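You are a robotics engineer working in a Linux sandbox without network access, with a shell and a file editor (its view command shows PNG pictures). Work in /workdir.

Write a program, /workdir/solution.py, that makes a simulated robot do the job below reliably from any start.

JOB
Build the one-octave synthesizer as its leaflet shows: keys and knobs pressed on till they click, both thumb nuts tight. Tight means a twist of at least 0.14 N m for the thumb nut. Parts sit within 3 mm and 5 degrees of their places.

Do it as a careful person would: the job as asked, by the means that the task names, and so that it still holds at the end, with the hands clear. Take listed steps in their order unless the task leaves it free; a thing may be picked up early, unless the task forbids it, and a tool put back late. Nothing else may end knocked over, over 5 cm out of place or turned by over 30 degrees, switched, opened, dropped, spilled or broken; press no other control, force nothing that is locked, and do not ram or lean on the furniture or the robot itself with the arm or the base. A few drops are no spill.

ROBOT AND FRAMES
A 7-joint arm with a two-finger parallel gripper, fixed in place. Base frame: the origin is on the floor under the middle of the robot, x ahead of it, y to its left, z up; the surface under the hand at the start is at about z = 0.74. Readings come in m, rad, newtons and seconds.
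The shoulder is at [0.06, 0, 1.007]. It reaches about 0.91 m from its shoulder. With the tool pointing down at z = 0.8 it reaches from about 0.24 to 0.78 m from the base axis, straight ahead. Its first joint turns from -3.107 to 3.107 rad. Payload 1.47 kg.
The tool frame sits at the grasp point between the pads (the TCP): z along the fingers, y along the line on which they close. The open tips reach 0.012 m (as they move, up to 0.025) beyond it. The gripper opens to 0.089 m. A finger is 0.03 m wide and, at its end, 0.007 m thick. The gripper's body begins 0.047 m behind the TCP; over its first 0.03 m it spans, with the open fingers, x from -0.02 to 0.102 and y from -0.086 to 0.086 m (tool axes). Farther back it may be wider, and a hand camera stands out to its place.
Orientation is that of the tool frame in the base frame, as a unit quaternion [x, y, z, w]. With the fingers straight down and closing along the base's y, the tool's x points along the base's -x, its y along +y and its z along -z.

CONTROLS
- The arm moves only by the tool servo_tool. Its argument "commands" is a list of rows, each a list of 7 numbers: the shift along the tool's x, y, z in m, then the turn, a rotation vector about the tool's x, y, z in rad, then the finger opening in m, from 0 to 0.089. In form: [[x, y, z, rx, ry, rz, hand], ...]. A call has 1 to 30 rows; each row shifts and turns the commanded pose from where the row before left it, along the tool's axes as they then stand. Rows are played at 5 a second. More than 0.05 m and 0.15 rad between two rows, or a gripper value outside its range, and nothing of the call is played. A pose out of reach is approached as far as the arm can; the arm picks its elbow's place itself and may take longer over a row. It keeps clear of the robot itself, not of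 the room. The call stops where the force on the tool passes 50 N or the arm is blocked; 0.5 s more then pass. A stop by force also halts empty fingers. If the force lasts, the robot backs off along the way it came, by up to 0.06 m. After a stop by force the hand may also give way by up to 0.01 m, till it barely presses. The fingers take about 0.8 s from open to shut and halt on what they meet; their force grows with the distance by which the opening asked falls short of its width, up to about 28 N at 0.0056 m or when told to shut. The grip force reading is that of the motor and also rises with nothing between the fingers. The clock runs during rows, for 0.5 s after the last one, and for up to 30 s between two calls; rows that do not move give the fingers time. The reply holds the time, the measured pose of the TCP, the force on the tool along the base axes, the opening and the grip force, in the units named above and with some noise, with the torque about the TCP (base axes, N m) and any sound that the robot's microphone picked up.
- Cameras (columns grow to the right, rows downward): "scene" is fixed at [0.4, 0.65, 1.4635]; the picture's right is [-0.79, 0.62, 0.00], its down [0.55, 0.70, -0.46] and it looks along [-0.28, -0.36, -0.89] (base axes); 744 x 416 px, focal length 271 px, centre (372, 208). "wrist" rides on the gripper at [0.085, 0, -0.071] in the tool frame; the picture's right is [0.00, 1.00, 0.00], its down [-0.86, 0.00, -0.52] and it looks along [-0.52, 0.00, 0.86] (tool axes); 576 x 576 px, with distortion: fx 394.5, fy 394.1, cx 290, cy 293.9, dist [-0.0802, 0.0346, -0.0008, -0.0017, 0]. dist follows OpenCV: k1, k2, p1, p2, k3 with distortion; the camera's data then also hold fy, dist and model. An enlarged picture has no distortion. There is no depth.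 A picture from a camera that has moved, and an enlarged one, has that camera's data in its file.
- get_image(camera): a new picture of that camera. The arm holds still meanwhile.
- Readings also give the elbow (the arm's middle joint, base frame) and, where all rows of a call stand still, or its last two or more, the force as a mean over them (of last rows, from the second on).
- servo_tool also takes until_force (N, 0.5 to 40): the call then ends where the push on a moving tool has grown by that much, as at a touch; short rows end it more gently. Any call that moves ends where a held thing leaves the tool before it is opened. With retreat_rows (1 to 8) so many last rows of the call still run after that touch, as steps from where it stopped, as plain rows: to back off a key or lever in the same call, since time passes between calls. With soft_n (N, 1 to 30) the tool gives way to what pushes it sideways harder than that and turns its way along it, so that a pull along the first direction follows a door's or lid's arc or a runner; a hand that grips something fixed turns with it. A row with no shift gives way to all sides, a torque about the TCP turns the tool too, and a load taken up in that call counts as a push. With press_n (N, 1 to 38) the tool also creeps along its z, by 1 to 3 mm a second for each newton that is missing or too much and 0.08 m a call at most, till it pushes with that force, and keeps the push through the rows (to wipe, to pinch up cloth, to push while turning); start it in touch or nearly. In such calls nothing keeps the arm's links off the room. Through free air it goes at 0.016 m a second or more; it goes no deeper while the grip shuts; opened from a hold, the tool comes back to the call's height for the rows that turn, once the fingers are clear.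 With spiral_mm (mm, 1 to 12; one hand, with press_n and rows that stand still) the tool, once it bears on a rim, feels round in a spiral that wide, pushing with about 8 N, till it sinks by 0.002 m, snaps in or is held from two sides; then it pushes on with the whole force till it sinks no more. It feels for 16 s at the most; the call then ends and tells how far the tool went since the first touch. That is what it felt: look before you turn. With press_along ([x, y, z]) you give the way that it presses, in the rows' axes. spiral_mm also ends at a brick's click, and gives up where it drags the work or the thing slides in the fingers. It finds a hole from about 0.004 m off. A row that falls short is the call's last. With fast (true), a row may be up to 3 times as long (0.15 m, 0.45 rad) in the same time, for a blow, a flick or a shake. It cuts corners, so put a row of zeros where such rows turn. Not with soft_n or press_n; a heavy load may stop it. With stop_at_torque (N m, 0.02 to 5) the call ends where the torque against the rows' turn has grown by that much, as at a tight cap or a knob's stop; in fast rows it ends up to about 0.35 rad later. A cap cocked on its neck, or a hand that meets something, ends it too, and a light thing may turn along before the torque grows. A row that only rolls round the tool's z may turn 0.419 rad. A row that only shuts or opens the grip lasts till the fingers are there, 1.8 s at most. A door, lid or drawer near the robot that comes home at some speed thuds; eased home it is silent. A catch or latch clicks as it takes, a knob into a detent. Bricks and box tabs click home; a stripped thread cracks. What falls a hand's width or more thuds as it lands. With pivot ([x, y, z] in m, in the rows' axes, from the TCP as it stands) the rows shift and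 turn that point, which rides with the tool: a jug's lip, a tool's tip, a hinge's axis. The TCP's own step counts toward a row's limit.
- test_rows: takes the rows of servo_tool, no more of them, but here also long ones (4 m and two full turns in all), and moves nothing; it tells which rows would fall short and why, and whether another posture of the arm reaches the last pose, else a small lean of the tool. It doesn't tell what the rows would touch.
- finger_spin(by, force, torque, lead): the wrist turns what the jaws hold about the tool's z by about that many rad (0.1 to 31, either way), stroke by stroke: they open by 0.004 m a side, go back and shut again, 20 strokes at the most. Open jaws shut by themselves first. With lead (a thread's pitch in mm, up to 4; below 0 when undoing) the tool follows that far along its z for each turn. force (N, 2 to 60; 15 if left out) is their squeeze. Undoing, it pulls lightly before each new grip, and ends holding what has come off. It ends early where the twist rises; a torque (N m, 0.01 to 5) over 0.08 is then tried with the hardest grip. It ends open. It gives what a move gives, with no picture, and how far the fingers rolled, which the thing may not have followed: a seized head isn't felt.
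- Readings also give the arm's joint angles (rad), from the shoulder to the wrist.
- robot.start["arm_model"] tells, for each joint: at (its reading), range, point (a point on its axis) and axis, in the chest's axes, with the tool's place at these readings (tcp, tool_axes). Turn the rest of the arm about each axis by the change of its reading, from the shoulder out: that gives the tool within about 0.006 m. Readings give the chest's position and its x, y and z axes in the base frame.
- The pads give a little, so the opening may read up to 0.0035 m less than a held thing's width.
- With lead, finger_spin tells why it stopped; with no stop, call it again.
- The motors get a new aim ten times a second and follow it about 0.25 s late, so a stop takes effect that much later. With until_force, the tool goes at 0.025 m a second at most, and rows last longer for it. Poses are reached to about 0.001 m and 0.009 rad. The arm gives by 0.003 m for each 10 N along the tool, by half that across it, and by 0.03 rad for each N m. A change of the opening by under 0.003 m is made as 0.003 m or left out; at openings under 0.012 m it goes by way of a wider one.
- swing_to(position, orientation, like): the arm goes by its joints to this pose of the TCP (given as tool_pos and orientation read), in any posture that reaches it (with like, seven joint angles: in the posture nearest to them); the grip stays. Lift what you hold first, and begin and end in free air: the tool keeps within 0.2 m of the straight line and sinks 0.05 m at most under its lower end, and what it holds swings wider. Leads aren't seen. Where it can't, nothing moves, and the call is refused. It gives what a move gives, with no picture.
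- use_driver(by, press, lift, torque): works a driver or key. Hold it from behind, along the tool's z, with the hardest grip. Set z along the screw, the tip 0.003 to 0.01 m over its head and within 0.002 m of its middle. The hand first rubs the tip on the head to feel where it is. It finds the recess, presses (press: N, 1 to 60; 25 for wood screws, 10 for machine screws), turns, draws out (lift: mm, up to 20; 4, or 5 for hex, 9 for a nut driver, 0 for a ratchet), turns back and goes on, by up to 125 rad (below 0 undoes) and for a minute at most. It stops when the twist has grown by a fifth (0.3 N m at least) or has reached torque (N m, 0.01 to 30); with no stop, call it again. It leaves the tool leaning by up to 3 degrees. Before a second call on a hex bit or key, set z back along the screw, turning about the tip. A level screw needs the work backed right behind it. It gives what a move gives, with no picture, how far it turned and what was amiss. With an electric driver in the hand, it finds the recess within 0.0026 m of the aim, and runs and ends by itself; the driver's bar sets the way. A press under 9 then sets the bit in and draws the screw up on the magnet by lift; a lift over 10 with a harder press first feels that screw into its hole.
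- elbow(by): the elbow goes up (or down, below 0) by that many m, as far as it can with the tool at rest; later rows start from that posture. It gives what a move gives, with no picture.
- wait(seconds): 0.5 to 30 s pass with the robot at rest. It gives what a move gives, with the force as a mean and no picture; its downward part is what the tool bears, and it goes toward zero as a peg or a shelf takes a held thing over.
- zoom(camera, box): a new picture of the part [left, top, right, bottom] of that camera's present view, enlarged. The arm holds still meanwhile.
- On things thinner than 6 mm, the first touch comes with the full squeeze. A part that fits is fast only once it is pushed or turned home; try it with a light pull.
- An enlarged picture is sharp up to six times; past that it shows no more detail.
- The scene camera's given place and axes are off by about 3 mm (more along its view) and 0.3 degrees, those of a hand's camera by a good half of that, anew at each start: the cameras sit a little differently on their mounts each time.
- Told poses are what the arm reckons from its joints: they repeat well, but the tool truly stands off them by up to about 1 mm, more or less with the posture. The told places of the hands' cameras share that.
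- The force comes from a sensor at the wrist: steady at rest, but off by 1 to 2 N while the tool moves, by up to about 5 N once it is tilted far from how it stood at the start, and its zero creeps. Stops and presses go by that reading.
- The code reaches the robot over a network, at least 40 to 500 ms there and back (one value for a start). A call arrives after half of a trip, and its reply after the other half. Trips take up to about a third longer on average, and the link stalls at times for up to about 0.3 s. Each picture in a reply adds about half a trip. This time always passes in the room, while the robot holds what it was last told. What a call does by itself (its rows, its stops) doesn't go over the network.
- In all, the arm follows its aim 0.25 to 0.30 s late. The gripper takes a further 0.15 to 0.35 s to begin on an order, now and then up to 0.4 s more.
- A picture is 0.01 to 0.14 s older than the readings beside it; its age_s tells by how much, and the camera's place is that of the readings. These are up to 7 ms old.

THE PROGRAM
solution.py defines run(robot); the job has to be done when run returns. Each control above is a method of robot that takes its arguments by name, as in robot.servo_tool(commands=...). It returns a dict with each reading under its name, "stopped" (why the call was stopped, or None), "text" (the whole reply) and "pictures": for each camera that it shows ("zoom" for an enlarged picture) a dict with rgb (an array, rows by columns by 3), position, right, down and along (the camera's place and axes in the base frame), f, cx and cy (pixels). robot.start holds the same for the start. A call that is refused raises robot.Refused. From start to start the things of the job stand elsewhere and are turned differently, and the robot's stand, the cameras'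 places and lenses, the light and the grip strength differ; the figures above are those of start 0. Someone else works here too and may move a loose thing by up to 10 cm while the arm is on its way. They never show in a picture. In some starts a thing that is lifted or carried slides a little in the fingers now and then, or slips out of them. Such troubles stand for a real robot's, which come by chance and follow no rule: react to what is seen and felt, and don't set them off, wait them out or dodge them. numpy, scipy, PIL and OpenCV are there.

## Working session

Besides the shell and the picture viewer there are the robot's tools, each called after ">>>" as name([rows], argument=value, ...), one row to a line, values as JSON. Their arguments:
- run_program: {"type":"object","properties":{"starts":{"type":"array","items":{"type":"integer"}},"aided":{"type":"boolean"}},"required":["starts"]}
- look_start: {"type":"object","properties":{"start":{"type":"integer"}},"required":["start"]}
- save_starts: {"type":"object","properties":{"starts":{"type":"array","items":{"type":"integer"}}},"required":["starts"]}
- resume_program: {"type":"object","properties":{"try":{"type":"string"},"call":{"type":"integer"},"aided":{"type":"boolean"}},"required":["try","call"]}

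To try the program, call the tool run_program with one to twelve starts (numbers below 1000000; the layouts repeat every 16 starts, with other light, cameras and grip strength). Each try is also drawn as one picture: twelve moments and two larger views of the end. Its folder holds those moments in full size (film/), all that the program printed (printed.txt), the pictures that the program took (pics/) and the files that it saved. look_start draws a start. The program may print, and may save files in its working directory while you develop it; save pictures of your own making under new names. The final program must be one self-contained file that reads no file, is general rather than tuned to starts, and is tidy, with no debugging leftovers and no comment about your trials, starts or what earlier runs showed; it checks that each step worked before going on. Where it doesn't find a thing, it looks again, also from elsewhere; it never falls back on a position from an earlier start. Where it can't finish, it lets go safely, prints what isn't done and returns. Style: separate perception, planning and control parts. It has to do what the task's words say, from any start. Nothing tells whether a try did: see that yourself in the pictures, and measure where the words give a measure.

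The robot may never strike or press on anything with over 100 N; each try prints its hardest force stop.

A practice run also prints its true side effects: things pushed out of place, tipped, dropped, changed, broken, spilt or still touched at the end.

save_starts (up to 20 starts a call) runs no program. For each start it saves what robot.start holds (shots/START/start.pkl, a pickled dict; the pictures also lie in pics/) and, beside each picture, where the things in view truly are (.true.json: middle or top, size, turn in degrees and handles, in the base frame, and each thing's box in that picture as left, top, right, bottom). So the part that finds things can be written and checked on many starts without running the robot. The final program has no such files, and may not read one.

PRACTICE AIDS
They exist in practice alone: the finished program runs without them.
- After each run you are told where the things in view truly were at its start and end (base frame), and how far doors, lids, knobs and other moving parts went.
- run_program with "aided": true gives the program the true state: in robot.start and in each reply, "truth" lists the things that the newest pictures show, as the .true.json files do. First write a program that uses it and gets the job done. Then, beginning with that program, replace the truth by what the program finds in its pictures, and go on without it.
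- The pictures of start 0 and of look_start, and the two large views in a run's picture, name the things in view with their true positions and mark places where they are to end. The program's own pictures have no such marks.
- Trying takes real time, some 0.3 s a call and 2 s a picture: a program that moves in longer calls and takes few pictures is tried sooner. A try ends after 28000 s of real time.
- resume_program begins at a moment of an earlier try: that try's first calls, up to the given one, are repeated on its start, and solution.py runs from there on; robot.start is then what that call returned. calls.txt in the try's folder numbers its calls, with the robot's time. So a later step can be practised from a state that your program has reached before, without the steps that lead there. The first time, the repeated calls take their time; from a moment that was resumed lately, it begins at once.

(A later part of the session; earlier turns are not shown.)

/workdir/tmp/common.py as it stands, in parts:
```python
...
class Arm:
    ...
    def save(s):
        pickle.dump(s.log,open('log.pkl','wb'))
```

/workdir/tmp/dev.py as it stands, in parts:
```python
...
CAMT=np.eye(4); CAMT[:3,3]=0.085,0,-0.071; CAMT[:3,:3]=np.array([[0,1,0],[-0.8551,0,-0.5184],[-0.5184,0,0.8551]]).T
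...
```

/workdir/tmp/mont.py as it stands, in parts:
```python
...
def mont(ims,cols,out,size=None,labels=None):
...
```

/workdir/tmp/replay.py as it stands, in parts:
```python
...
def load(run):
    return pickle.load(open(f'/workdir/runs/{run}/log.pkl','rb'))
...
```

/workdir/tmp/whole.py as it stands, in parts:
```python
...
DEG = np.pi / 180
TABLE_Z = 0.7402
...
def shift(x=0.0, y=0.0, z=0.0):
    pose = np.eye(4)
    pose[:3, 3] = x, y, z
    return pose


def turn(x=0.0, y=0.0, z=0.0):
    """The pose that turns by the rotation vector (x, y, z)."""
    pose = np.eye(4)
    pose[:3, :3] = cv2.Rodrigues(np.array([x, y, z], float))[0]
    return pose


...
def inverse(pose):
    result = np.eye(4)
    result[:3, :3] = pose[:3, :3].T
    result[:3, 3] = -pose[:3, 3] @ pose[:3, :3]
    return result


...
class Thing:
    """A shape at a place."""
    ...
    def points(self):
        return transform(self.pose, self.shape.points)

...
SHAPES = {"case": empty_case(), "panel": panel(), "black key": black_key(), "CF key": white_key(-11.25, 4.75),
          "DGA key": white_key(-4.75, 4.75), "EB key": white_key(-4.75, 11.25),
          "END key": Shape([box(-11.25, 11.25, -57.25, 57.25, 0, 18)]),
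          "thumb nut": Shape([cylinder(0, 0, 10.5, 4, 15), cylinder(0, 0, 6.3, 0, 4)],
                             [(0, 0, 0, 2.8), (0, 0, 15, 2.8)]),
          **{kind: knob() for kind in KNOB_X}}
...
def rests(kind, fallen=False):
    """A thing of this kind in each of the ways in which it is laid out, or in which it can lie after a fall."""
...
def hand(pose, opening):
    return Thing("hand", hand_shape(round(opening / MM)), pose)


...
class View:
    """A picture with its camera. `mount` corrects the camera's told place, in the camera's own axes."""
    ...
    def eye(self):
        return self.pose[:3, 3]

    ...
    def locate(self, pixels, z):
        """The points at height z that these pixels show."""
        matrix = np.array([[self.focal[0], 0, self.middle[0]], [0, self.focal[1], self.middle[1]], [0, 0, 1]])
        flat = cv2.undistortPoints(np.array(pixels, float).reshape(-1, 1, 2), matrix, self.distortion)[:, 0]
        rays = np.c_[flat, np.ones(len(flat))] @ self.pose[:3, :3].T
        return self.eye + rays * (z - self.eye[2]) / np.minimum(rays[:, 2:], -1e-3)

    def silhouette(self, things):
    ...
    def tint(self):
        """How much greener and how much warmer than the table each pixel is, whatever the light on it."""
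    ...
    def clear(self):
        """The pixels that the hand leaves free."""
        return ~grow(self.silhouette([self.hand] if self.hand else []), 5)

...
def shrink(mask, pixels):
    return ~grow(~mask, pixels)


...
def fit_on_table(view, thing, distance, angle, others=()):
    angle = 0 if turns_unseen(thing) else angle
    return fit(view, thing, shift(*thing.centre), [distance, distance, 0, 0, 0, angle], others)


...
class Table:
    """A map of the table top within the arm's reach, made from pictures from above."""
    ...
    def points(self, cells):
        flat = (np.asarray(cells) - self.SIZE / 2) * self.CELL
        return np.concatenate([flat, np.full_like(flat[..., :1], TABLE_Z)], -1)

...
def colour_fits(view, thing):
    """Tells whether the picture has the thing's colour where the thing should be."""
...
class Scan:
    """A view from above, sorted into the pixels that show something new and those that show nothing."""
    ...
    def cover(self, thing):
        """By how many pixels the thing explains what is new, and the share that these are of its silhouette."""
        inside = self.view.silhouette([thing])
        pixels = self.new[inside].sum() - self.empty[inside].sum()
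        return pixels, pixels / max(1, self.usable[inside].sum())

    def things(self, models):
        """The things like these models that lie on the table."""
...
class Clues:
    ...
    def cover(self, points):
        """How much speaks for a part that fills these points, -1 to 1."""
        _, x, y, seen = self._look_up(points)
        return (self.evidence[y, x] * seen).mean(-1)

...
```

View /workdir/tmp/m.png

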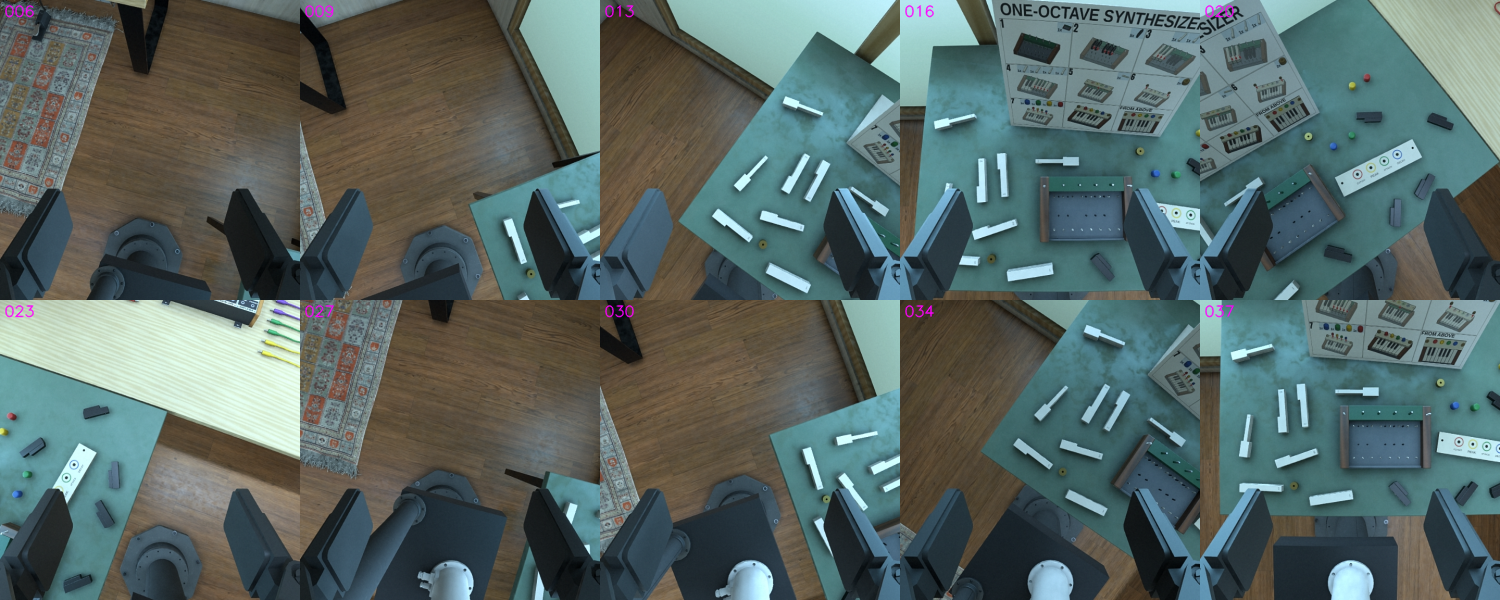

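```bash
cd /workdir && cat src/d_find.py
```

```text
class Table:
    """A map of the table top within the arm's reach, made from pictures from above."""

    CELL = 0.005
    SIZE = 440

    def __init__(self, views):
        points = self.points(np.indices((self.SIZE, self.SIZE)).transpose(2, 1, 0))
        seen, bare = np.zeros((2, self.SIZE, self.SIZE), int)
        for view in views:
            pixels = np.float32(view.project(points))
            light = np.log(view.smooth.mean(2) + 10)
            even = cv2.morphologyEx(light, cv2.MORPH_GRADIENT, np.ones((5, 5))) < 0.2
            telling = view.clear & (view.bare | (view.smooth.min(2) < 240))
            seen += cv2.remap(np.uint8(telling), pixels, None, cv2.INTER_NEAREST)
            bare += cv2.remap(np.uint8(view.clear & view.bare & even), pixels, None, cv2.INTER_NEAREST)
        self.outline = self._outline(np.float32((2 * bare > seen) - 0.2 * (2 * bare < seen)))
        self.top = cv2.fillConvexPoly(np.zeros(seen.shape, np.uint8), self.outline, 1) > 0
        self.bare = self.top & grow(bare > 0, 1)
        self.covered = self.top & (seen > 0) & ~self.bare
        self.room = ndimage.distance_transform_edt(self.top) * self.CELL

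    def _outline(self, evidence):
        """The corners of the rectangle of the table's size that takes in most of what looks like table."""
        length, width = (np.array(TABLE_SIZE) + 0.01) / self.CELL / 2
        radius, found = int(np.hypot(length, width)) + 1, []
        for angle in np.arange(0, 180) * DEG:
            corners = np.int32(np.round(rectangle(-length, length, -width, width) @ turn(z=angle)[:2, :2]))
            inside = cv2.fillConvexPoly(np.zeros((2 * radius + 1,) * 2, np.float32), corners + radius, 1)
            _, score, _, cell = cv2.minMaxLoc(cv2.filter2D(evidence, -1, inside, borderType=cv2.BORDER_CONSTANT))
            found.append((score, np.int32(corners + cell)))
        return max(found, key=lambda item: item[0])[1]

    def points(self, cells):
        flat = (np.asarray(cells) - self.SIZE / 2) * self.CELL
        return np.concatenate([flat, np.full_like(flat[..., :1], TABLE_Z)], -1)

    def cells(self, points):
        return np.clip(np.int32(np.round(np.asarray(points)[..., :2] / self.CELL + self.SIZE / 2)), 0, self.SIZE - 1)

    def margin(self, points):
        """How far the points are inside the table's edge."""
        return self.room[tuple(self.cells(points).T[::-1])]

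    def mask(self, view):
        """The pixels of a view that look at the table."""
        corners = self.points(self.outline)
        rim = np.linspace(corners, np.roll(corners, -1, 0), 20, axis=1).reshape(-1, 3)
        return cv2.fillPoly(np.zeros(view.rgb.shape[:2], np.uint8), [np.int32(view.project(rim))], 1) > 0

    def find_leaflet(self, case):
        """The leaflet stands where its footprint is covered and has bare table before it and beside it."""
        covered = cv2.fillConvexPoly(np.uint8(self.covered), cv2.convexHull(self.cells(case.corners)), 0)
        x, y = np.meshgrid(*[np.arange(-55, 56) * self.CELL] * 2)
        best, best_score = None, 0.015 / self.CELL ** 2
        for yaw in heading(case.pose[:3, 0]) + np.arange(-60, 60, 1.5) * DEG:
            across, behind = np.abs(x * np.cos(yaw) + y * np.sin(yaw)), y * np.cos(yaw) - x * np.sin(yaw)
            footprint = (across < 0.203) & (behind > 0) & (behind < 0.1)
            border = (across < 0.223) & (behind > -0.02) & (behind < 0.1) & ~footprint
            score = (cv2.filter2D(np.float32(covered), -1, np.float32(footprint) - border)
                     - 2 * cv2.filter2D(np.float32(self.bare), -1, np.float32(footprint) - 0.25 * border))
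            _, top, _, cell = cv2.minMaxLoc(score)
            if top > best_score:
                best, best_score = Thing("leaflet", LEAFLET, shift(*self.points(cell)) @ turn(z=yaw)), top
        return best


# Colours as View.tint measures them.
TINTS = {"grey": (-0.27, 0.08), "thumb nut": (0.05, 0.7), "red knob": (-1.0, 1.0), "yellow knob": (0.45, 1.25),
         "green knob": (0.8, -0.12), "blue knob": (-0.35, -0.75)}


def largest_region(mask):
    labels, count = ndimage.label(mask)
    return labels == 1 + np.bincount(labels.ravel(), minlength=2)[1:].argmax() if count else mask


def match_silhouette(view, evidence, pixel, span, thing):
    """Slides the thing's silhouette over the half-size evidence round a pixel; gives the best gain and pose."""
    anchor = view.project(thing.centre)
    outlines = [(view.project(transform(thing.pose, solid.corners)) - anchor) / 2 for solid in thing.shape.solids[:5]]
    radius = int(np.abs(np.vstack(outlines)).max()) + 1
    template = np.zeros((2 * radius + 1,) * 2, np.uint8)
    for outline in outlines:
        cv2.fillConvexPoly(template, cv2.convexHull(np.int32((outline + radius) * 16)), 1, shift=4)
    window = cv2.getRectSubPix(evidence, (2 * (radius + span) + 1,) * 2, tuple(map(float, pixel // 2 + 1)))
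    _, gain, _, place = cv2.minMaxLoc(cv2.matchTemplate(window, np.float32(template), cv2.TM_CCORR))
    centre = view.locate(2 * (pixel // 2 + place - span) + 0.5, thing.centre[2])[0]
    return 4 * gain, thing.moved(centre - thing.centre)


def hole_darkness(view, thing):
    """How dark a spot there is on the part's upper face, where its underside has a hole; 0 if that isn't in view."""
    y, half_length = (0, 6.5) if thing.kind in ROUND else (-41, 10)
    patch = view.patch(thing.pose @ shift(0, y * MM, thing.shape.high[2] * (thing.pose[2, 2] > 0)), 6.5, half_length)
    if patch is None:
        return 0.0
    patch = np.log(cv2.GaussianBlur(patch, (0, 0), 4) + 10)
    return float(cv2.morphologyEx(patch, cv2.MORPH_BLACKHAT, np.ones((35, 35)))[14:-14, 16:-16].max())


def label_darkness(view, key, y):
    """How much print there is on a white key's top, about `y` from its middle; 0 if that isn't in view."""
    patch = view.patch(key.pose @ shift(0, y * MM, key.shape.high[2]), 8, 4.5)
    if patch is None:
        return 0.0
    patch = cv2.GaussianBlur(patch, (0, 0), 2)
    return float(np.percentile(cv2.morphologyEx(patch, cv2.MORPH_BLACKHAT, np.ones((21, 21))), 95))


def right_way_round(view, thing):
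    """Tells whether a white key or a knob shows its hole just when, and just where, its pose has it in view."""
    if thing.kind in WHITE_ORDER and abs(thing.pose[2, 2]) > 0.8:
        return (hole_darkness(view, thing) > 0.2) == (thing.pose[2, 2] < 0)
    if thing.kind not in KNOB_X:
        return True
    radius = int(0.004 * view.focal[0] / np.linalg.norm(view.eye - thing.centre)) + 1
    darkness = cv2.morphologyEx(np.log(view.smooth.max(2) + 10), cv2.MORPH_BLACKHAT, disc(radius))
    _, depth, _, spot = cv2.minMaxLoc(darkness * (shrink(view.silhouette([thing]), 2 * radius // 3) & view.clear))
    facing = unit(thing.centre - view.eye) @ thing.pose[:3, 2]
    if depth < 0.3:
        return facing < 0.5
    return facing > 0 and np.linalg.norm(view.project(thing.pose[:3, 3]) - spot) < 1.2 * radius


def by_its_rings(views, thing):
    """Of the four poses in which the panel has the same outline, the one that the colours of its rings speak for."""
    circle = cylinder(0, 9, 11.7, 12, 13).corners[:24]

    def evidence(twin):
        total = 0.0
        for view, (kind, x) in product(views, KNOB_X.items()):
            points = transform(twin.pose, circle + (x * MM, 0, 0))
            if unit(view.eye - points[0]) @ twin.pose[:3, 2] > 0.1:
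                pixels = tuple(np.int32(view.project(points[view.shows(points)]) + 0.5).T[::-1])
                colour = (view.tint[pixels] - TINTS["grey"]) @ unit(np.subtract(TINTS[kind], TINTS["grey"]))
                total += (colour - 0.2)[view.clear[pixels]].sum()
        return total

    centre = shift(*thing.shape.centre)
    twins = [thing.at(thing.pose @ centre @ turn(*axis * np.pi) @ inverse(centre)) for axis in np.eye(3)]
    return max([thing, *twins], key=evidence) if thing.kind == "panel" else thing


def colour_fits(view, thing):
    """Tells whether the picture has the thing's colour where the thing should be."""
    inside = shrink(view.silhouette([thing]), 1) & view.clear
    around = grow(inside, 20) & ~grow(inside, 6) & view.bare
    around = around if around.sum() > 50 else view.bare
    if inside.sum() < 10 or not around.any():
        return False
    tint = np.median(view.tint[inside], axis=0)
    brightness = np.log(np.percentile(view.smooth[inside].max(1), 70) / np.median(view.smooth[around].max(1)))
    nearest = min(TINTS, key=lambda name: np.linalg.norm(tint - TINTS[name]))
    if nearest in ("thumb nut", "yellow knob") and thing.upright:
        if hole_darkness(view, thing) > 0.2 or tint[1] < 0.6:
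            nearest = "thumb nut"
        elif brightness > 0.3:
            nearest = "yellow knob"
    if thing.kind in ROUND:
        return nearest == thing.kind
    return nearest == "grey" and {"black key": brightness < 0.45, "case": True}.get(thing.kind, brightness > -0.05)


def is_gone(view, thing):
    """Tells whether the view shows bare table where the thing should be."""
    inside = shrink(view.silhouette([thing]), 2) & view.clear
    if inside.sum() < 20 or not view.shows(thing.centre) or view.bare[inside].mean() < 0.6:
        return False
    dark = np.median(view.smooth[inside]) < 0.4 * np.median(view.smooth[view.bare])
    return not dark and fit_on_table(view, thing, 0.003, 0.03).support < 0.6


def identify(view, thing, others):
    """Fits a part in a close view. It may turn out to be a white key of another kind, or to lie in another way."""
    def tried(guess):
        if guess.grounded:
            result = fit_on_table(view, guess, 0.01, 8 * DEG, others)
            if guess.kind in WHITE_ORDER:
                result = fit_lengthwise(view, result.thing, others)
        else:
            result = fit(view, guess, shift(*guess.centre), [0.004, 0.004, 0.003, 0.06, 0.06, 0.06], others)
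        doubtful = guess.grounded and not right_way_round(view, result.thing)
        return Fit(guess, 0.0) if doubtful else Fit(by_its_rings([view], result.thing), result.support)

    expected = tried(thing)
    if expected.support > 0.9 or not thing.grounded or thing.kind == "panel":
        return expected
    kinds = sorted(set(WHITE_ORDER)) if thing.kind in WHITE_ORDER else [thing.kind]
    along = heading(thing.pose[:3, 1]) - np.pi / 2
    rivals = [tried(lying(model, *thing.centre[:2], along + yaw * DEG)) for kind in kinds for model in rests(kind, True)
              for yaw in ([0] if turns_unseen(model) else range(0, 360, 20 if kind in ROUND else 180))]
    rival = max(rivals, key=lambda result: result.support + 0.05 * (result.thing.kind == thing.kind))
    return rival if rival.support > max(expected.support + 0.08, 0.7) else expected


class Relief:
    """The heights of the things on the table."""

    CELL = 0.0015
    SIZE = 1400

    def __init__(self, things):
        self.heights = np.full((self.SIZE, self.SIZE), TABLE_Z, np.float32)
        solids = [transform(thing.pose, solid.corners) for thing in things for solid in thing.shape.solids]
        for corners in sorted(solids, key=lambda corners: corners[:, 2].max()):
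            cv2.fillConvexPoly(self.heights, cv2.convexHull(self.cells(corners)), float(corners[:, 2].max()))
        self.heights = cv2.erode(self.heights, np.ones((2, 2)))

    def cells(self, points):
        return np.clip(np.int32(points[..., :2] / self.CELL + self.SIZE / 2 + 0.5), 0, self.SIZE - 1)

    def height(self, points):
        cells = self.cells(points)
        return self.heights[cells[..., 1], cells[..., 0]]

    def seen_from(self, view):
        """The height of what each pixel of a view shows."""
        low, high = (np.float32(view.locate(view.pixels, TABLE_Z + z)) for z in (0, 0.07))
        shown = low[:, 2]
        for share in np.linspace(0, 1, 29, dtype=np.float32):
            points = low + share * (high - low)
            shown = np.where(self.height(points) >= points[:, 2], points[:, 2], shown)
        return shown.reshape(view.size[::-1])


class Scan:
    """A view from above, sorted into the pixels that show something new and those that show nothing."""

    def __init__(self, view, table, known):
        self.view = view
        self.usable = view.clear & shrink(table.mask(view), 2) & ~grow(view.silhouette(known + view.load), 2)
        self.new, self.empty = self.usable & ~view.bare, 1.0 * (self.usable & shrink(view.bare, 1))
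        self.smallest = 0.4 * np.pi * (0.0094 * view.focal[0] / (view.eye[2] - TABLE_Z)) ** 2

    def guesses(self, blob, models):
        """The models, in the poses in which their silhouettes cover most of a blob; the best first."""
        view, pixels = self.view, np.argwhere(blob)[:, ::-1]
        pixel = np.int32(pixels.mean(0))
        span = int(np.abs(pixels - pixel).max() / 2) + 2
        x, y, _ = view.locate(pixel, TABLE_Z + 0.01)[0]
        evidence = np.float32((grow(blob, 2) & self.new) - self.empty)
        half = np.pad(cv2.resize(evidence, None, fx=0.5, fy=0.5, interpolation=cv2.INTER_AREA), 1)
        found = []
        for model in models:
            if view.silhouette([lying(model, x, y)]).sum() < 3 * len(pixels):
                yaws = [0] if turns_unseen(model) else np.arange(0, 360, 7.5) * DEG
                tried = [match_silhouette(view, half, pixel, span, lying(model, x, y, yaw)) for yaw in yaws]
                gains = np.array([gain for gain, _ in tried])
                found += [tried[i] for i in np.nonzero(gains >= ndimage.maximum_filter1d(gains, 7, mode="wrap"))[0]]
        found.sort(key=lambda item: -item[0])
        return [thing for gain, thing in found[:12] if gain > 0.7 * found[0][0]]

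    def cover(self, thing):
        """By how many pixels the thing explains what is new, and the share that these are of its silhouette."""
        inside = self.view.silhouette([thing])
        pixels = self.new[inside].sum() - self.empty[inside].sum()
        return pixels, pixels / max(1, self.usable[inside].sum())

    def things(self, models):
        """The things like these models that lie on the table."""
        view, found = self.view, []
        while (blob := largest_region(grow(shrink(self.new, 1), 1))).sum() > self.smallest:
            fits = [fit_on_table(view, guess, 0.006, 6 * DEG) for guess in self.guesses(blob, models)
                    if colour_fits(view, guess)]
            best = max((result for result in fits if self.cover(result.thing)[1] > 0.45), default=None,
                       key=lambda result: self.cover(result.thing)[0] * (1 + result.support))
            inside = view.silhouette([best.thing]) if best else blob
            if best and best.support > 0.45 and view.shows(best.thing.corners).all():
                if (shown := self.usable[inside].mean()) > 0.75:
                    found.append(Fit(best.thing, best.support * shown))
            self.new &= ~(grow(inside, 3) if (inside & blob).any() else blob)
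        return found


class Clues:
    """What a view tells about a part that has fallen: the pixels that speak for it or against it, and new edges."""
< truncated lines 278-307 >
...most."""
        dx, dy = (cv2.Sobel(self.view.smooth, -1, *order, scale=1 / 8) for order in ((1, 0), (0, 1)))
        xx, yy, xy = (dx * dx).sum(2), (dy * dy).sum(2), (dx * dy).sum(2)
        contrast, normal = np.sqrt(xx + yy), 0.5 * np.arctan2(2 * xy, xx - yy)
        peaks = cv2.Canny(*(np.int16(20 * contrast * f(normal)) for f in (np.cos, np.sin)), 30, 50, L2gradient=True) > 0
        weight = self.view.clear * np.where(grow(self.new, 4), 1, 0.3)
        strength = peaks * weight * contrast ** 2 / (contrast ** 2 + 3 ** 2)
        maps = [np.float32(strength * (np.abs(np.cos(normal - angle)) < 0.25))
                for angle in np.arange(self.DIRECTIONS) * np.pi / self.DIRECTIONS]
        return np.array([cv2.GaussianBlur(cv2.dilate(layer, np.ones((3, 3))), (0, 0), 1.5) for layer in maps])

    def spots(self):
        """The patches of what is new, each as its area, the view and its pixels."""
        solid = grow(shrink(self.new, 1), 1)
        labels, _ = ndimage.label(grow(solid, 8))
        areas = np.bincount(labels[solid]) * ((self.view.eye[2] - TABLE_Z) / self.view.focal[0]) ** 2
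        return [(area, self.view, np.argwhere(solid & (labels == label))[:, ::-1])
                for label, area in enumerate(areas) if area > 0.008 ** 2]

    def amount(self, place):
        """How much is new round a place."""
        return cv2.getRectSubPix(np.float32(self.new), (81, 81), tuple(self.view.project(place))).sum()

    def _look_up(self, points):
        pixels = self.view.project(points)
        x, y = np.moveaxis(np.clip(np.int32(pixels + 0.5), 0, self.view.size - 1), -1, 0)
        seen = (np.abs(pixels - self.view.size / 2) < self.view.size / 2).all(-1) & (points[..., 2] > self.floor[y, x])
        return pixels, x, y, seen

    def cover(self, points):
        """How much speaks for a part that fills these points, -1 to 1."""
        _, x, y, seen = self._look_up(points)
        return (self.evidence[y, x] * seen).mean(-1)

    def outline(self, points, tangents, facing):
        """The share of the edges facing the camera that are there in the picture."""
        pixels, x, y, seen = self._look_up(points)
        along = self.view.project(points + MM * tangents) - pixels
        directions = np.int32(np.round(heading(along.T).T / np.pi * self.DIRECTIONS)) % self.DIRECTIONS
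        return (self.edges[directions, y, x] * seen * facing).sum(-1) / np.maximum(facing.sum(-1), 1)


class Search:
    """Seeks a part that may lie any way up and on other things, by breeding the poses that suit the clues."""

    def __init__(self, kind, clues, relief):
        self.kind, self.shape, self.clues, self.relief = kind, SHAPES[kind], clues, relief
        self.random = np.random.default_rng(0)
        self.bulk = self.random.permutation(self.shape.bulk - self.shape.centre)[:70]
        self.some = self.random.permutation(len(self.shape.points))[:130]
        self.lengthwise = Rotation.from_euler("z", 90 * (kind == "panel"), degrees=True)  # lays its length along y

    def score(self, turns, centres, by_edges=True):
        def placed(vectors):
            return vectors @ turns.transpose(0, 2, 1)

        shape, some = self.shape, self.some
        bulk = placed(self.bulk) + centres[:, None]
        depth = self.relief.height(bulk) - bulk[..., 2]
        score = np.mean([clues.cover(bulk) for clues in self.clues], axis=0)
        score -= 2 * np.clip(depth / 0.004, 0, 1).mean(1) + np.clip((-depth.max(1) - 0.005) / 0.03, 0, 1)
        if by_edges:
            own = shape.points[some] - shape.centre
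            points, tangents = placed(own) + centres[:, None], placed(shape.tangents[some])
            for clues in self.clues:
                eyes = ((clues.view.eye - centres)[:, None] @ turns)[:, 0]
                a, b = (eyes @ faces[some].T > (own * faces[some]).sum(1) for faces in (shape.face_a, shape.face_b))
                score += 2 * clues.outline(points, tangents, (a != b) | (a & ~shape.rounded[some])) / len(self.clues)
        return score

    def seeds(self, view, pixels, count):
        """Poses near those of rest, in which the part shows at one of the pixels."""
        random = self.random
        angles = np.c_[random.uniform(0, 360, count), random.normal(0, 12, count),
                       90 * random.integers(4, size=count) + random.normal(0, 12, count)]
        turns = (Rotation.from_euler("ZXY", angles, degrees=True) * self.lengthwise).as_matrix()
        picked = random.choice(pixels, count)
        low, high = view.locate(picked, TABLE_Z), view.locate(picked, TABLE_Z + 0.075)
        points = low + random.uniform(0.05, 1, (count, 1)) * (high - low)
        return turns, points - (turns @ random.choice(self.bulk, count)[..., None])[..., 0]

    def vary(self, turns, centres, size):
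        """Poses near the given ones; some are rolled over or turned end for end."""
        random, count = self.random, len(turns)
        size = size * np.exp(random.normal(0, 0.7, (count, 1)))
        jumps = np.c_[np.zeros(count), 0.5 * random.integers(4, size=count), random.integers(2, size=count)] * np.pi
        jumps *= random.random((count, 1)) < 0.2
        jumps = self.lengthwise.inv() * Rotation.from_euler("xyz", jumps) * self.lengthwise
        extent = np.ptp(self.bulk, axis=0)
        arms = np.sqrt((extent ** 2).sum() - extent ** 2) / 2
        steps = Rotation.from_rotvec(random.normal(0, size, (count, 3)) / arms) * jumps
        slides = random.normal(0, size, (count, 3)) * (extent / extent.min()) ** 0.5
        return turns @ steps.as_matrix(), centres + (turns @ slides[..., None])[..., 0]

    def best_of_each_sort(self, turns, centres, scores, count):
        """The best poses, with only a few of those that are much alike."""
        order = np.argsort(-scores)
        sorts = np.round(np.c_[centres / 0.012, turns[:, :, 1:].reshape(-1, 6) * 1.5])[order]
        kept = order[np.sort(np.unique(sorts, axis=0, return_index=True)[1])[:count]]
        return turns[kept], centres[kept], scores[kept]

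    def run(self, view, pixels, others):
        """The likeliest poses of the part that shows at these pixels of a view."""
        turns, centres = self.seeds(view, pixels, 15000)
        turns, centres, _ = self.best_of_each_sort(turns, centres, self.score(turns, centres, False), 800)
        scores = self.score(turns, centres)
        for size, count in zip(np.geomspace(0.003, 0.0005, 24), np.int32(np.geomspace(250, 8, 24))):
            turns, centres, scores = self.best_of_each_sort(turns, centres, scores, count)
            parents = np.arange(700) % len(turns)
            young = self.vary(turns[parents], centres[parents], size)
            turns, centres, scores = map(np.concatenate, zip((turns, centres, scores), (*young, self.score(*young))))
        found = []
        for rotation, centre, _ in zip(*self.best_of_each_sort(turns, centres, scores, 6)):
            pose = shift(*centre - rotation @ self.shape.centre)
            pose[:3, :3] = rotation
            thing = Thing(self.kind, self.shape, pose)
            found.append(self.polish(thing, [0.003, 0.003, 0.003, 0.1, 0.1, 0.1], others))
            flat = self.polish(settled(thing), [0.004, 0.004, 0, 0, 0, 0.1], others)
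            found.append(Fit(flat.thing, flat.support + 0.05))  # most parts end up flat on the table
        return found

    def polish(self, thing, reach, others):
        views = [clues.view for clues in self.clues]
        result = refine(views, by_its_rings(views, thing), shift(*thing.centre), np.array(reach), others)
        score = self.score(result.thing.pose[None, :3, :3], result.thing.centre[None])[0]
        return Fit(by_its_rings(views, result.thing), float(score + result.support) / 3)


def calibrate(views, case):
    """Finds how the camera sits on its mount, and the case's pose, from pictures of the case from several sides."""
    def placed(values):
        return case.at(case.pose @ shift(*values[6:8]) @ turn(z=values[8]))

    def misfit(values, matches):
        errors = [values / [0.003, 0.003, 0.003, 0.004, 0.004, 0.004, 1, 1, 1] * 0.1]
        for view, edges, targets, scale in matches:
            view.pose = view.told @ nudge(values[:6])
            pixels = view.project(transform(placed(values).pose, edges.own))
            errors.append(scale * ((pixels - targets) * edges.across).sum(1))
        return np.concatenate(errors)

    values = np.zeros(9)
    for doubt in (1.0, 0.5, 0.15):
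        for view in views:
            view.pose = view.told @ nudge(values[:6])
        reach = doubt * np.array([0.012, 0.012, 0.008, 0, 0, 0.03])
        fits = [fit(view, placed(values), shift(*case.centre), reach) for view in views]
        matches = []
        for view, result in zip(views, fits):
            if result.support > max(0.5, 0.8 * max(other.support for other in fits)):
                edges = Edges(view, result.thing, (), 6)
                offset, weight = edges.nearest(1.2)
                scale = np.sqrt(weight / weight.sum()) * np.linalg.norm(view.eye - case.centre) / view.focal[0] / MM
                matches.append((view, edges, edges.pixels + offset[:, None] * edges.across, scale))
        values = least_squares(misfit, values, x_scale=MM, args=(matches,)).x
    return (nudge(values[:6]), placed(values)) if len(matches) >= 3 else None


class World:
    """What is known to be on the table."""

    def __init__(self, table, case):
        self.table, self.case = table, case
        self.leaflet = table.find_leaflet(case)
        self.loose = []
        self.lost = None  # the kind of a part that has fallen or has been moved, until it turns up
        self.suspects = []  # the poses that it could have
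        self.doubted = []  # places where a part couldn't be taken
        self.portraits = []  # the case from above, as it looked after the last step

    @property
    def fixtures(self):
        return [self.case, self.leaflet] if self.leaflet else [self.case]

    def obstacles(self, without=None):
        return self.fixtures + [thing for thing in self.loose if thing is not without]

    def missing(self, needed):
        """How many parts of each kind haven't been found, of those that `needed` counts."""
        return needed - Counter(thing.kind for thing in self.loose)

    def surplus(self, needed):
        """The parts of those kinds of which there seem to be too many."""
        extra = Counter(thing.kind for thing in self.loose) - needed
        return [thing for thing in self.loose if thing.kind in extra]

    def doubts(self, thing):
        return sum(np.linalg.norm(place - thing.centre) < 0.015 for place in self.doubted)

    def forget(self, things):
        self.loose = [thing for thing in self.loose if thing not in things]

    def update(self, views, needed, caution):
        """Takes in what views from above show; `needed` counts the parts of each kind that are still loose.

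        The more `caution`, 0 to 1, the clearer the lost part has to show before it counts as found.
        """
        self._follow_case(views)
        self.forget([thing for thing in self.loose if any(is_gone(view, thing) for view in views)])
        if self.lost in self.missing(needed):
            self.forget([thing for thing in self.surplus(needed) if any(view.shows(thing.centre) for view in views)])
            for result in self._sightings(views, set(self.missing(needed)) - {self.lost}, self.loose):
                if result.support > 0.7 and result.thing.kind in self.missing(needed):
                    self._add(result.thing)
            self.suspects += self._search(views)
            likely = [result for result in self.suspects if result.thing.kind == self.lost
                      and result.support > 0.35 + caution * (0.1 + 0.08 * self.doubts(result.thing))]
            if likely:
                self.loose.append(max(likely, key=lambda one: one.support - 0.1 * self.doubts(one.thing)).thing)
        odd = [thing for thing in self.loose if not (thing.upright and thing.grounded)]
        earlier, self.loose = [thing for thing in self.loose if thing not in odd], odd
        for thing in [result.thing for result in self._sightings(views, needed, odd)] + earlier:
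            self._add(thing)
        if self.lost not in self.missing(needed):
            self.lost, self.suspects = None, []

    def _sightings(self, views, kinds, known):
        """The parts of these kinds that the views show lying as they were laid out; the clearest first."""
        models = [model for kind in sorted(kinds) for model in rests(kind)]
        scans = [Scan(view, self.table, self.fixtures + known) for view in views if models]
        return sorted((result for scan in scans for result in scan.things(models)), key=lambda result: -result.support)

    def _add(self, thing):
        """Adds a thing unless its place is taken."""
        if all(other.distance((thing.points + thing.centre) / 2) > 0 for other in self.loose if other.grounded):
            self.loose.append(thing)

    def _follow_case(self, views):
        """Finds the case again if the views don't show it where it was."""
        showing = [view for view in views if view.shows(self.case.corners).all()]
        if showing and all(fit_on_table(view, self.case, 0.005, 0.03).support < 0.5 for view in showing):
            found = [result for view in views
                     for result in Scan(view, self.table, self.fixtures[1:]).things([self.case.at(np.eye(4))])]
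            self.case = max(found + [Fit(self.case, 0.55)], key=lambda result: result.support).thing

    def _search(self, views):
        """The poses that the lost part could have, at the three largest spots that nothing known accounts for."""
        relief, clues = Relief([self.case] + self.loose), []
        for view in views:
            portrait = next((other for other in self.portraits if np.linalg.norm(view.eye - other.eye) < 0.01), None)
            clues.append(Clues(Scan(view, self.table, self.obstacles()), self.lost, relief, self.case, portrait))
        searched, found = [], []
        for _, view, pixels in sorted((spot for one in clues for spot in one.spots()), key=lambda spot: -spot[0]):
            place = view.locate(pixels.mean(0), TABLE_Z + 0.02)[0]
            showing = sorted((one for one in clues if one.view.shows(place)), key=lambda one: -one.amount(place))
            fresh = all(np.linalg.norm(place - other) > 0.04 for other in searched)
            if showing and fresh and len(searched) < 3 and self.table.margin(place) > 0.015:
                searched.append(place)
                for result in Search(self.lost, showing[:4], relief).run(view, pixels, self.obstacles()):
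                    explained = view.silhouette([result.thing])[tuple(pixels.T[::-1])].mean()
                    found.append(Fit(result.thing, result.support * min(1.0, 0.5 + explained)))
        return found
```

```bash
cd /workdir && cat tmp/dev.py | head -40; cat runs/045_start2038/pics/037_wrist.json | head -c 700; echo; sed -n 1,30p tmp/pp.py
```

```text
import sys,pickle,glob,json,time,os
sys.path.insert(0,'/workdir/tmp'); from mont import mont
SRC=''.join(open(f).read() for f in sorted(glob.glob('/workdir/src/[a-y]_*.py')))
open('/workdir/tmp/whole.py','w').write(SRC)
from whole import *
import whole
np.set_printoptions(precision=3,suppress=True,linewidth=200)
CAMT=np.eye(4); CAMT[:3,3]=0.085,0,-0.071; CAMT[:3,:3]=np.array([[0,1,0],[-0.8551,0,-0.5184],[-0.5184,0,0.8551]]).T
def draw(v,things,scale=1,im=None,col=(255,0,255),others=None):
    if im is None: im=cv2.resize(v.rgb,None,fx=scale,fy=scale,interpolation=cv2.INTER_CUBIC)
    for t in things:
        e=Edges(v,t,[o for o in things if o is not t] if others is None else others,4)
        if len(e.pixels)==0: continue
        off,w=e.nearest(1.2)
        for u,k in zip((e.pixels+0.5)*scale-0.5,w):
            cv2.circle(im,(int(round(u[0])),int(round(u[1]))),0 if scale<1.5 else 1,col if k>0.2 else (255,128,0),-1)
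    return im
{"position": [0.4192, 0.0006, 1.3002], "right": [-0.0003, -1.0, 0.0022], "down": [-1.0, 0.0003, 0.001], "along": [-0.001, -0.0022, -1.0], "f": 394.5, "cx": 290.0, "cy": 293.9, "fy": 394.1, "dist": [-0.0802, 0.0346, -0.0008, -0.0017, 0], "model": "radial", "age_s": 0.043}
"""pp.py cols size crop run:a:b ... : montage of a final run's wrist pictures between two call numbers"""
import sys,glob,os,cv2,numpy as np
cols,size=int(sys.argv[1]),int(sys.argv[2]); crop=[int(v) for v in sys.argv[3].split(',')]
ims=[]
for a in sys.argv[4:]:
    run,lo,hi=a.split(':')[:3]; st=int((a.split(':')+['1'])[3])
    fs=sorted(glob.glob(f'/workdir/runs/{run}/pics/*_wrist.png'),key=lambda f:int(os.path.basename(f).split('_')[0]))
    fs=[f for f in fs if int(lo)<=int(os.path.basename(f).split('_')[0])<=int(hi)][::st]
    for f in fs:
        im=cv2.imread(f)[crop[1]:crop[3],crop[0]:crop[2]]; im=cv2.resize(im,(size,int(size*im.shape[0]/im.shape[1])),interpolation=cv2.INTER_AREA)
        cv2.putText(im,run[-4:]+' '+os.path.basename(f).split('_')[0],(4,16),0,0.5,(0,255,255),1); ims.append(im)
while len(ims)%cols: ims.append(ims[0]*0)
cv2.imwrite('/workdir/tmp/m.png',np.vstack([np.hstack(ims[i:i+cols]) for i in range(0,len(ims),cols)]))
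```

```bash
cd /workdir && cat > tmp/fv.py <<'EOF'
"""views of a final run"""
from dev import *
def fviews(run,lo=1,hi=10**9):
    fs=sorted(glob.glob(f'/workdir/runs/{run}/pics/*_wrist.png'),key=lambda f:int(os.path.basename(f).split('_')[0]))
    out=[]
    for f in fs:
        n=int(os.path.basename(f).split('_')[0])
        if lo<=n<=hi:
            p=json.load(open(f[:-3]+'json')); p['rgb']=cv2.imread(f)[:,:,::-1].copy()
            v=View(p,np.eye(4)); v.hand=hand(v.told@inverse(CAMT),0.089); v.n=n; out.append(v)
    return out
EOF
cat > tmp/t69.py <<'EOF'
import sys; sys.path.insert(0,'/workdir/tmp')
from fv import *
V=fviews('045_start2038')
print([v.n for v in V])
table=Table(V[:12]); print(table.points(table.outline))
ims=[]
for v in V:
    if v.n not in (16,20,37,41,64,67): continue
    sc=Scan(v,table,[])
    true=Thing('case',SHAPES['case'],shift(0.490,-0.090,TABLE_Z)@turn(z=-90*DEG))
    inside=shrink(v.silhouette([true]),1)&v.clear
    r=fit_on_table(v,true,0.01,0.05)
    print(v.n,'tint',np.median(v.tint[inside],axis=0),'colour',colour_fits(v,true),'cover',sc.cover(true),'support',r.support, 'shown', sc.usable[v.silhouette([true])].mean())
    im=v.rgb.copy(); im[sc.new]=im[sc.new]//2+(120,0,120); ims.append(cv2.resize(im,(400,400)))
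    print('   ',[(x.support,x.thing.centre) for x in sc.things(rests('case'))])
mont(ims[:4],4,'/workdir/tmp/m.png',None,['']*4)
EOF
python3 tmp/t69.py
```

```text
[6, 9, 13, 16, 20, 23, 27, 30, 34, 37, 41, 53, 57, 60, 64, 67, 71, 74]
[[-0.14  -1.345  0.74 ]
 [ 0.87  -1.345  0.74 ]
 [ 0.87  -0.655  0.74 ]
 [-0.14  -0.655  0.74 ]]
16 tint [-0.053 -0.12 ] colour True cover (np.float64(0.0), np.float64(0.0)) support 0.9183673469387755 shown 0.0
    []
20 tint [-0.04 -0.23] colour True cover (np.float64(0.0), np.float64(0.0)) support 0.9099201824401368 shown 0.0
    []
37 tint [-0.045 -0.14 ] colour True cover (np.float64(0.0), np.float64(0.0)) support 0.9446550416982562 shown 0.0
    []
41 tint [-0.044 -0.164] colour True cover (np.float64(0.0), np.float64(0.0)) support 0.9159090909090909 shown 0.0
    []
64 tint [-0.097  0.46 ] colour False cover (np.float64(0.0), np.float64(0.0)) support 0.974025974025974 shown 0.0
    []
67 tint [-0.058 -0.164] colour True cover (np.float64(0.0), np.float64(0.0)) support 0.8990276738967838 shown 0.0
    []
```

View /workdir/tmp/m.png

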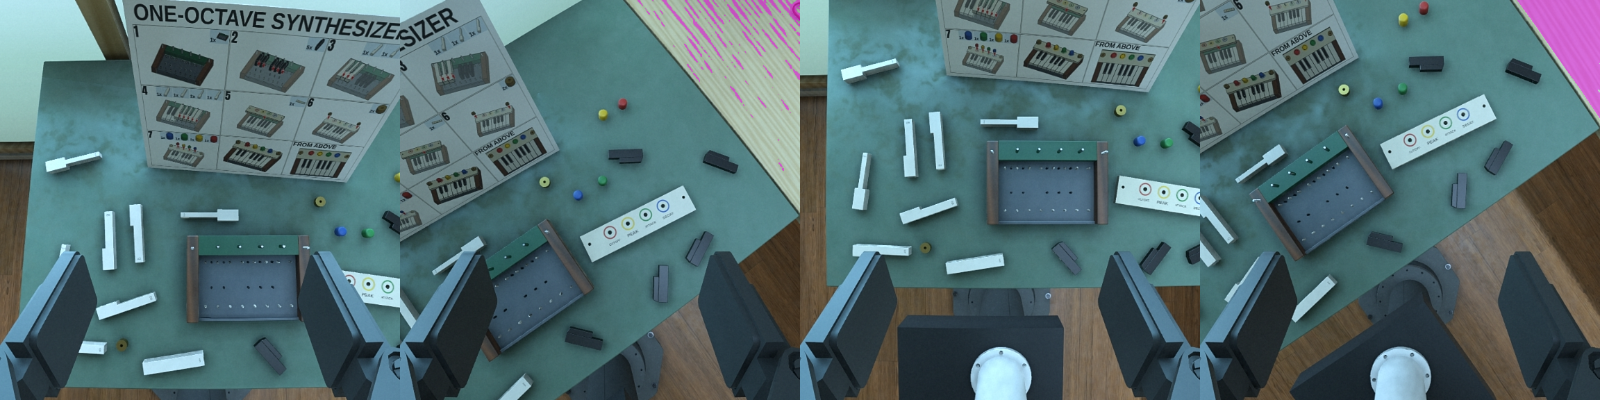

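```bash
cd /workdir && cat > tmp/t70.py <<'EOF'
import sys; sys.path.insert(0,'/workdir/tmp')
from fv import *
def raw(v):
    r,g,b=cv2.GaussianBlur(np.log(np.float32(v.rgb)+4),(0,0),1.0).transpose(2,0,1); return np.dstack([2*g-r-b,r-b])
seen={}
for d in sorted(glob.glob('/workdir/runs/0[1-4]*_start*')):
    s=int(d.split('start')[-1]); 
    if int(d.split('/')[-1][:3])>=18: seen[s]=d.split('/')[-1]
rows=[]
for s,run in sorted(seen.items()):
    V=fviews(run,1,24)
    if len(V)<5: continue
    T=[];F=[];B=[]
    for v in V:
        t=raw(v); px=np.indices(v.size//8).reshape(2,-1).T*8; P=v.locate(px,TABLE_Z); r=np.linalg.norm(P[:,:2],axis=1); b=np.arctan2(P[:,1],P[:,0])
        ok=(r>0.4)&(r<0.65)&(b>0.1)&(b<0.55)&v.clear[tuple(px.T[::-1])]
        T.append(t[tuple(px[ok].T[::-1])]); B.append(v.rgb[tuple(px[ok].T[::-1])][:,1])
        f=shrink(v.silhouette([v.hand]),12); f[:440]=False; F.append(np.median(t[f],axis=0))
    T=np.vstack(T); rows.append((s,*np.median(T,axis=0),*np.median(F,axis=0),np.median(np.hstack(B))))
rows=np.array(rows); np.save('/workdir/tmp/tints.npy',rows)
print(len(rows)); print('pct',np.percentile(rows[:,1:],[0,3,10,50,90,97,100],axis=0))
print(rows[np.argsort(rows[:,2])[:8]]); print(rows[np.argsort(rows[:,2])[-4:]]); print(rows[np.argsort(rows[:,1])[[0,1,2,-3,-2,-1]]])
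print('table - finger',np.percentile(rows[:,1:3]-rows[:,3:5],[0,3,10,50,90,97,100],axis=0))
EOF
python3 tmp/t70.py
```

```text
102
pct [[  0.035  -0.481  -0.033  -0.443  82.   ]
 [  0.24   -0.225  -0.017  -0.18   94.515]
 [  0.261  -0.19   -0.004  -0.133 101.1  ]
 [  0.303  -0.114   0.032  -0.043 123.   ]
 [  0.342  -0.008   0.072   0.051 173.9  ]
 [  0.364   0.033   0.091   0.085 238.85 ]
 [  0.427   0.108   0.167   0.176 255.   ]]
[[2038.       0.427   -0.481    0.167   -0.443  122.   ]
 [2017.       0.364   -0.253    0.069   -0.197   82.   ]
 [  58.       0.327   -0.253    0.033   -0.163  127.5  ]
 [  51.       0.303   -0.225    0.03    -0.18   109.   ]
 [1068.       0.292   -0.223    0.016   -0.155  124.   ]
 [   6.       0.325   -0.217    0.062   -0.171  125.   ]
 [2031.       0.295   -0.215    0.011   -0.211  131.   ]
 [2023.       0.272   -0.212    0.021   -0.109  104.   ]]
[[  46.       0.336    0.034    0.094    0.068  243.   ]
 [  52.       0.294    0.036    0.073    0.085  234.   ]
 [2030.       0.265    0.052    0.036    0.09   234.   ]
 [2021.       0.252    0.108   -0.012    0.176  119.   ]]
[[  36.       0.035    0.005    0.008    0.05   255.   ]
 [  40.       0.189   -0.114   -0.017   -0.031   99.   ]
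 [1065.       0.24     0.007   -0.015    0.07   131.   ]
 [  45.       0.371   -0.134    0.075   -0.027  122.   ]
 [2042.       0.374   -0.086    0.086    0.019  147.   ]
 [2038.       0.427   -0.481    0.167   -0.443  122.   ]]
table - finger [[ 0.027 -0.137]
 [ 0.205 -0.125]
 [ 0.228 -0.107]
 [ 0.273 -0.071]
 [ 0.296 -0.03 ]
 [ 0.304 -0.012]
 [ 0.308  0.019]]
```

```bash
cd /workdir && cat > tmp/t71.py <<'EOF'
import sys; sys.path.insert(0,'/workdir/tmp')
from fv import *
def raw(v):
    r,g,b=cv2.GaussianBlur(np.log(np.float32(v.rgb)+4),(0,0),1.0).transpose(2,0,1); return np.dstack([2*g-r-b,r-b])
ims=[]
for run in ('045_start2038','044_start2031','037_start2021'):
  print(run)
  for v in fviews(run,1,75 if '2038' in run else 24):
    t=raw(v); px=np.indices(v.size//8).reshape(2,-1).T*8; P=v.locate(px,TABLE_Z); r=np.linalg.norm(P[:,:2],axis=1); b=np.arctan2(P[:,1],P[:,0])
    ok=(r>0.35)&(r<0.7)&(b>-0.6)&(b<0.55)&v.clear[tuple(px.T[::-1])]
    f=shrink(v.silhouette([v.hand]),12)
    T=t[tuple(px[ok].T[::-1])]
    print(v.n,'finger',np.median(t[f],axis=0),np.median(v.rgb[f],axis=0),'table',np.median(T,axis=0) if len(T)>100 else '')
    if '2038' in run and v.n in (34,37,41):
        ims+= [np.uint8(np.clip(np.dstack([(t[...,1]+0.9)*200]*3),0,255))]
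    if '2038' in run and v.n==37: ims+=[v.rgb]
mont([cv2.resize(i,(400,400)) for i in ims],4,'/workdir/tmp/m.png',None,['']*4)
EOF
python3 tmp/t71.py
```

```text
045_start2038
6 finger [ 0.158 -0.335] [28. 37. 42.] table 
9 finger [ 0.177 -0.47 ] [49. 71. 78.] table [ 0.399 -0.511]
13 finger [ 0.16  -0.481] [ 67.  92. 106.] table [ 0.423 -0.48 ]
16 finger [ 0.196 -0.462] [47. 68. 66.] table [ 0.42  -0.482]
20 finger [ 0.177 -0.43 ] [39. 54. 62.] table [ 0.41  -0.479]
23 finger [ 0.127 -0.337] [44. 60. 67.] table [ 0.411 -0.469]
27 finger [ 0.164 -0.41 ] [31. 43. 49.] table 
30 finger [ 0.167 -0.47 ] [47. 67. 78.] table [ 0.408 -0.505]
34 finger [ 0.196 -0.459] [36. 50. 57.] table [ 0.41  -0.499]
37 finger [ 0.176 -0.433] [43. 55. 60.] table [ 0.411 -0.478]
41 finger [ 0.157 -0.417] [38. 54. 60.] table [ 0.4   -0.481]
53 finger [ 0.14  -0.336] [40. 53. 58.] table [ 0.405 -0.481]
57 finger [ 0.152 -0.309] [29. 37. 41.] table 
60 finger [ 0.178 -0.47 ] [56. 81. 80.] table 
64 finger [ 0.186 -0.477] [54. 77. 86.] table [ 0.432 -0.473]
67 finger [ 0.212 -0.472] [49. 75. 79.] table [ 0.419 -0.478]
71 finger [ 0.181 -0.421] [42. 59. 66.] table [ 0.407 -0.471]
74 finger [ 0.13  -0.345] [36. 51. 56.] table [ 0.418 -0.478]
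044_start2031
6 finger [ 0.015 -0.229] [74. 82. 82.] table 
9 finger [ 0.015 -0.249] [116. 122. 127.] table [ 0.187 -0.204]
13 finger [ 0.034 -0.232] [81. 85. 79.] table [ 0.301 -0.217]
17 finger [ 0.016 -0.196] [85. 92. 99.] table [ 0.103 -0.026]
20 finger [-0.004 -0.091] [55. 58. 59.] table [0.069 0.35 ]
24 finger [-0.004 -0.001] [49. 51. 51.] table [0.099 0.242]
037_start2021
6 finger [-0.009  0.132] [62. 60. 53.] table 
10 finger [-0.001  0.123] [79. 74. 65.] table [0.15  0.102]
13 finger [0.006 0.058] [87. 70. 60.] table [0.249 0.126]
17 finger [-0.014  0.203] [63. 56. 51.] table [0.053 0.246]
20 finger [-0.033  0.313] [66. 58. 53.] table [-0.031  0.746]
24 finger [-0.038  0.363] [66. 55. 47.] table [-0.035  0.891]
```

View /workdir/tmp/m.png

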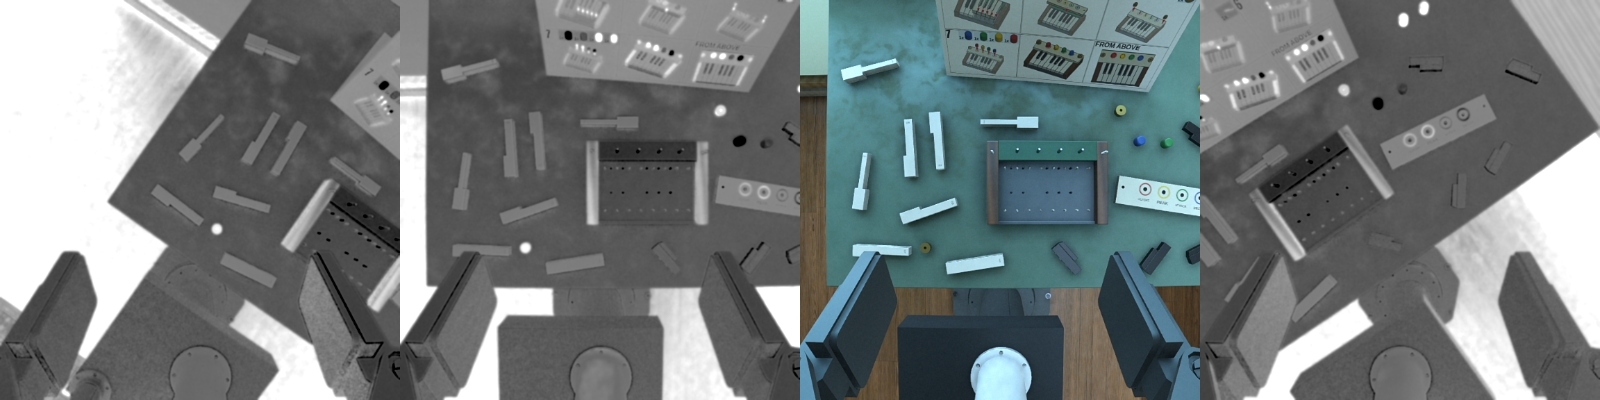

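>>> save_starts(starts=[3000,3001,3002,3003,3004,3005,3006,3007,3008,3009,3010,3011,3012,3013,3014,3015,3016,3017,3018,3019])

```text
shots/3000: start.pkl, pics/000_scene.true.json, pics/000_wrist.true.json
shots/3001: start.pkl, pics/000_scene.true.json, pics/000_wrist.true.json
shots/3002: start.pkl, pics/000_scene.true.json, pics/000_wrist.true.json
shots/3003: start.pkl, pics/000_scene.true.json, pics/000_wrist.true.json
shots/3004: start.pkl, pics/000_scene.true.json, pics/000_wrist.true.json
shots/3005: start.pkl, pics/000_scene.true.json, pics/000_wrist.true.json
shots/3006: start.pkl, pics/000_scene.true.json, pics/000_wrist.true.json
shots/3007: start.pkl, pics/000_scene.true.json, pics/000_wrist.true.json
shots/3008: start.pkl, pics/000_scene.true.json, pics/000_wrist.true.json
shots/3009: start.pkl, pics/000_scene.true.json, pics/000_wrist.true.json
shots/3010: start.pkl, pics/000_scene.true.json, pics/000_wrist.true.json
shots/3011: start.pkl, pics/000_scene.true.json, pics/000_wrist.true.json
shots/3012: start.pkl, pics/000_scene.true.json, pics/000_wrist.true.json
shots/3013: start.pkl, pics/000_scene.true.json, pics/000_wrist.true.json
shots/3014: start.pkl, pics/000_scene.true.json, pics/000_wrist.true.json
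shots/3015: start.pkl, pics/000_scene.true.json, pics/000_wrist.true.json
shots/3016: start.pkl, pics/000_scene.true.json, pics/000_wrist.true.json
shots/3017: start.pkl, pics/000_scene.true.json, pics/000_wrist.true.json
shots/3018: start.pkl, pics/000_scene.true.json, pics/000_wrist.true.json
shots/3019: start.pkl, pics/000_scene.true.json, pics/000_wrist.true.json
```

```bash
cd /workdir; ls shots | tr '\n' ' '; ls shots/3000 shots/3000/pics
```

```text
0 1 10 11 12 13 14 15 2 3 3000 3001 3002 3003 3004 3005 3006 3007 3008 3009 3010 3011 3012 3013 3014 3015 3016 3017 3018 3019 4 5 6 7 8 9 shots/3000:
pics
start.pkl

shots/3000/pics:
000_scene.json
000_scene.png
000_scene.true.json
000_wrist.json
000_wrist.png
000_wrist.true.json
```

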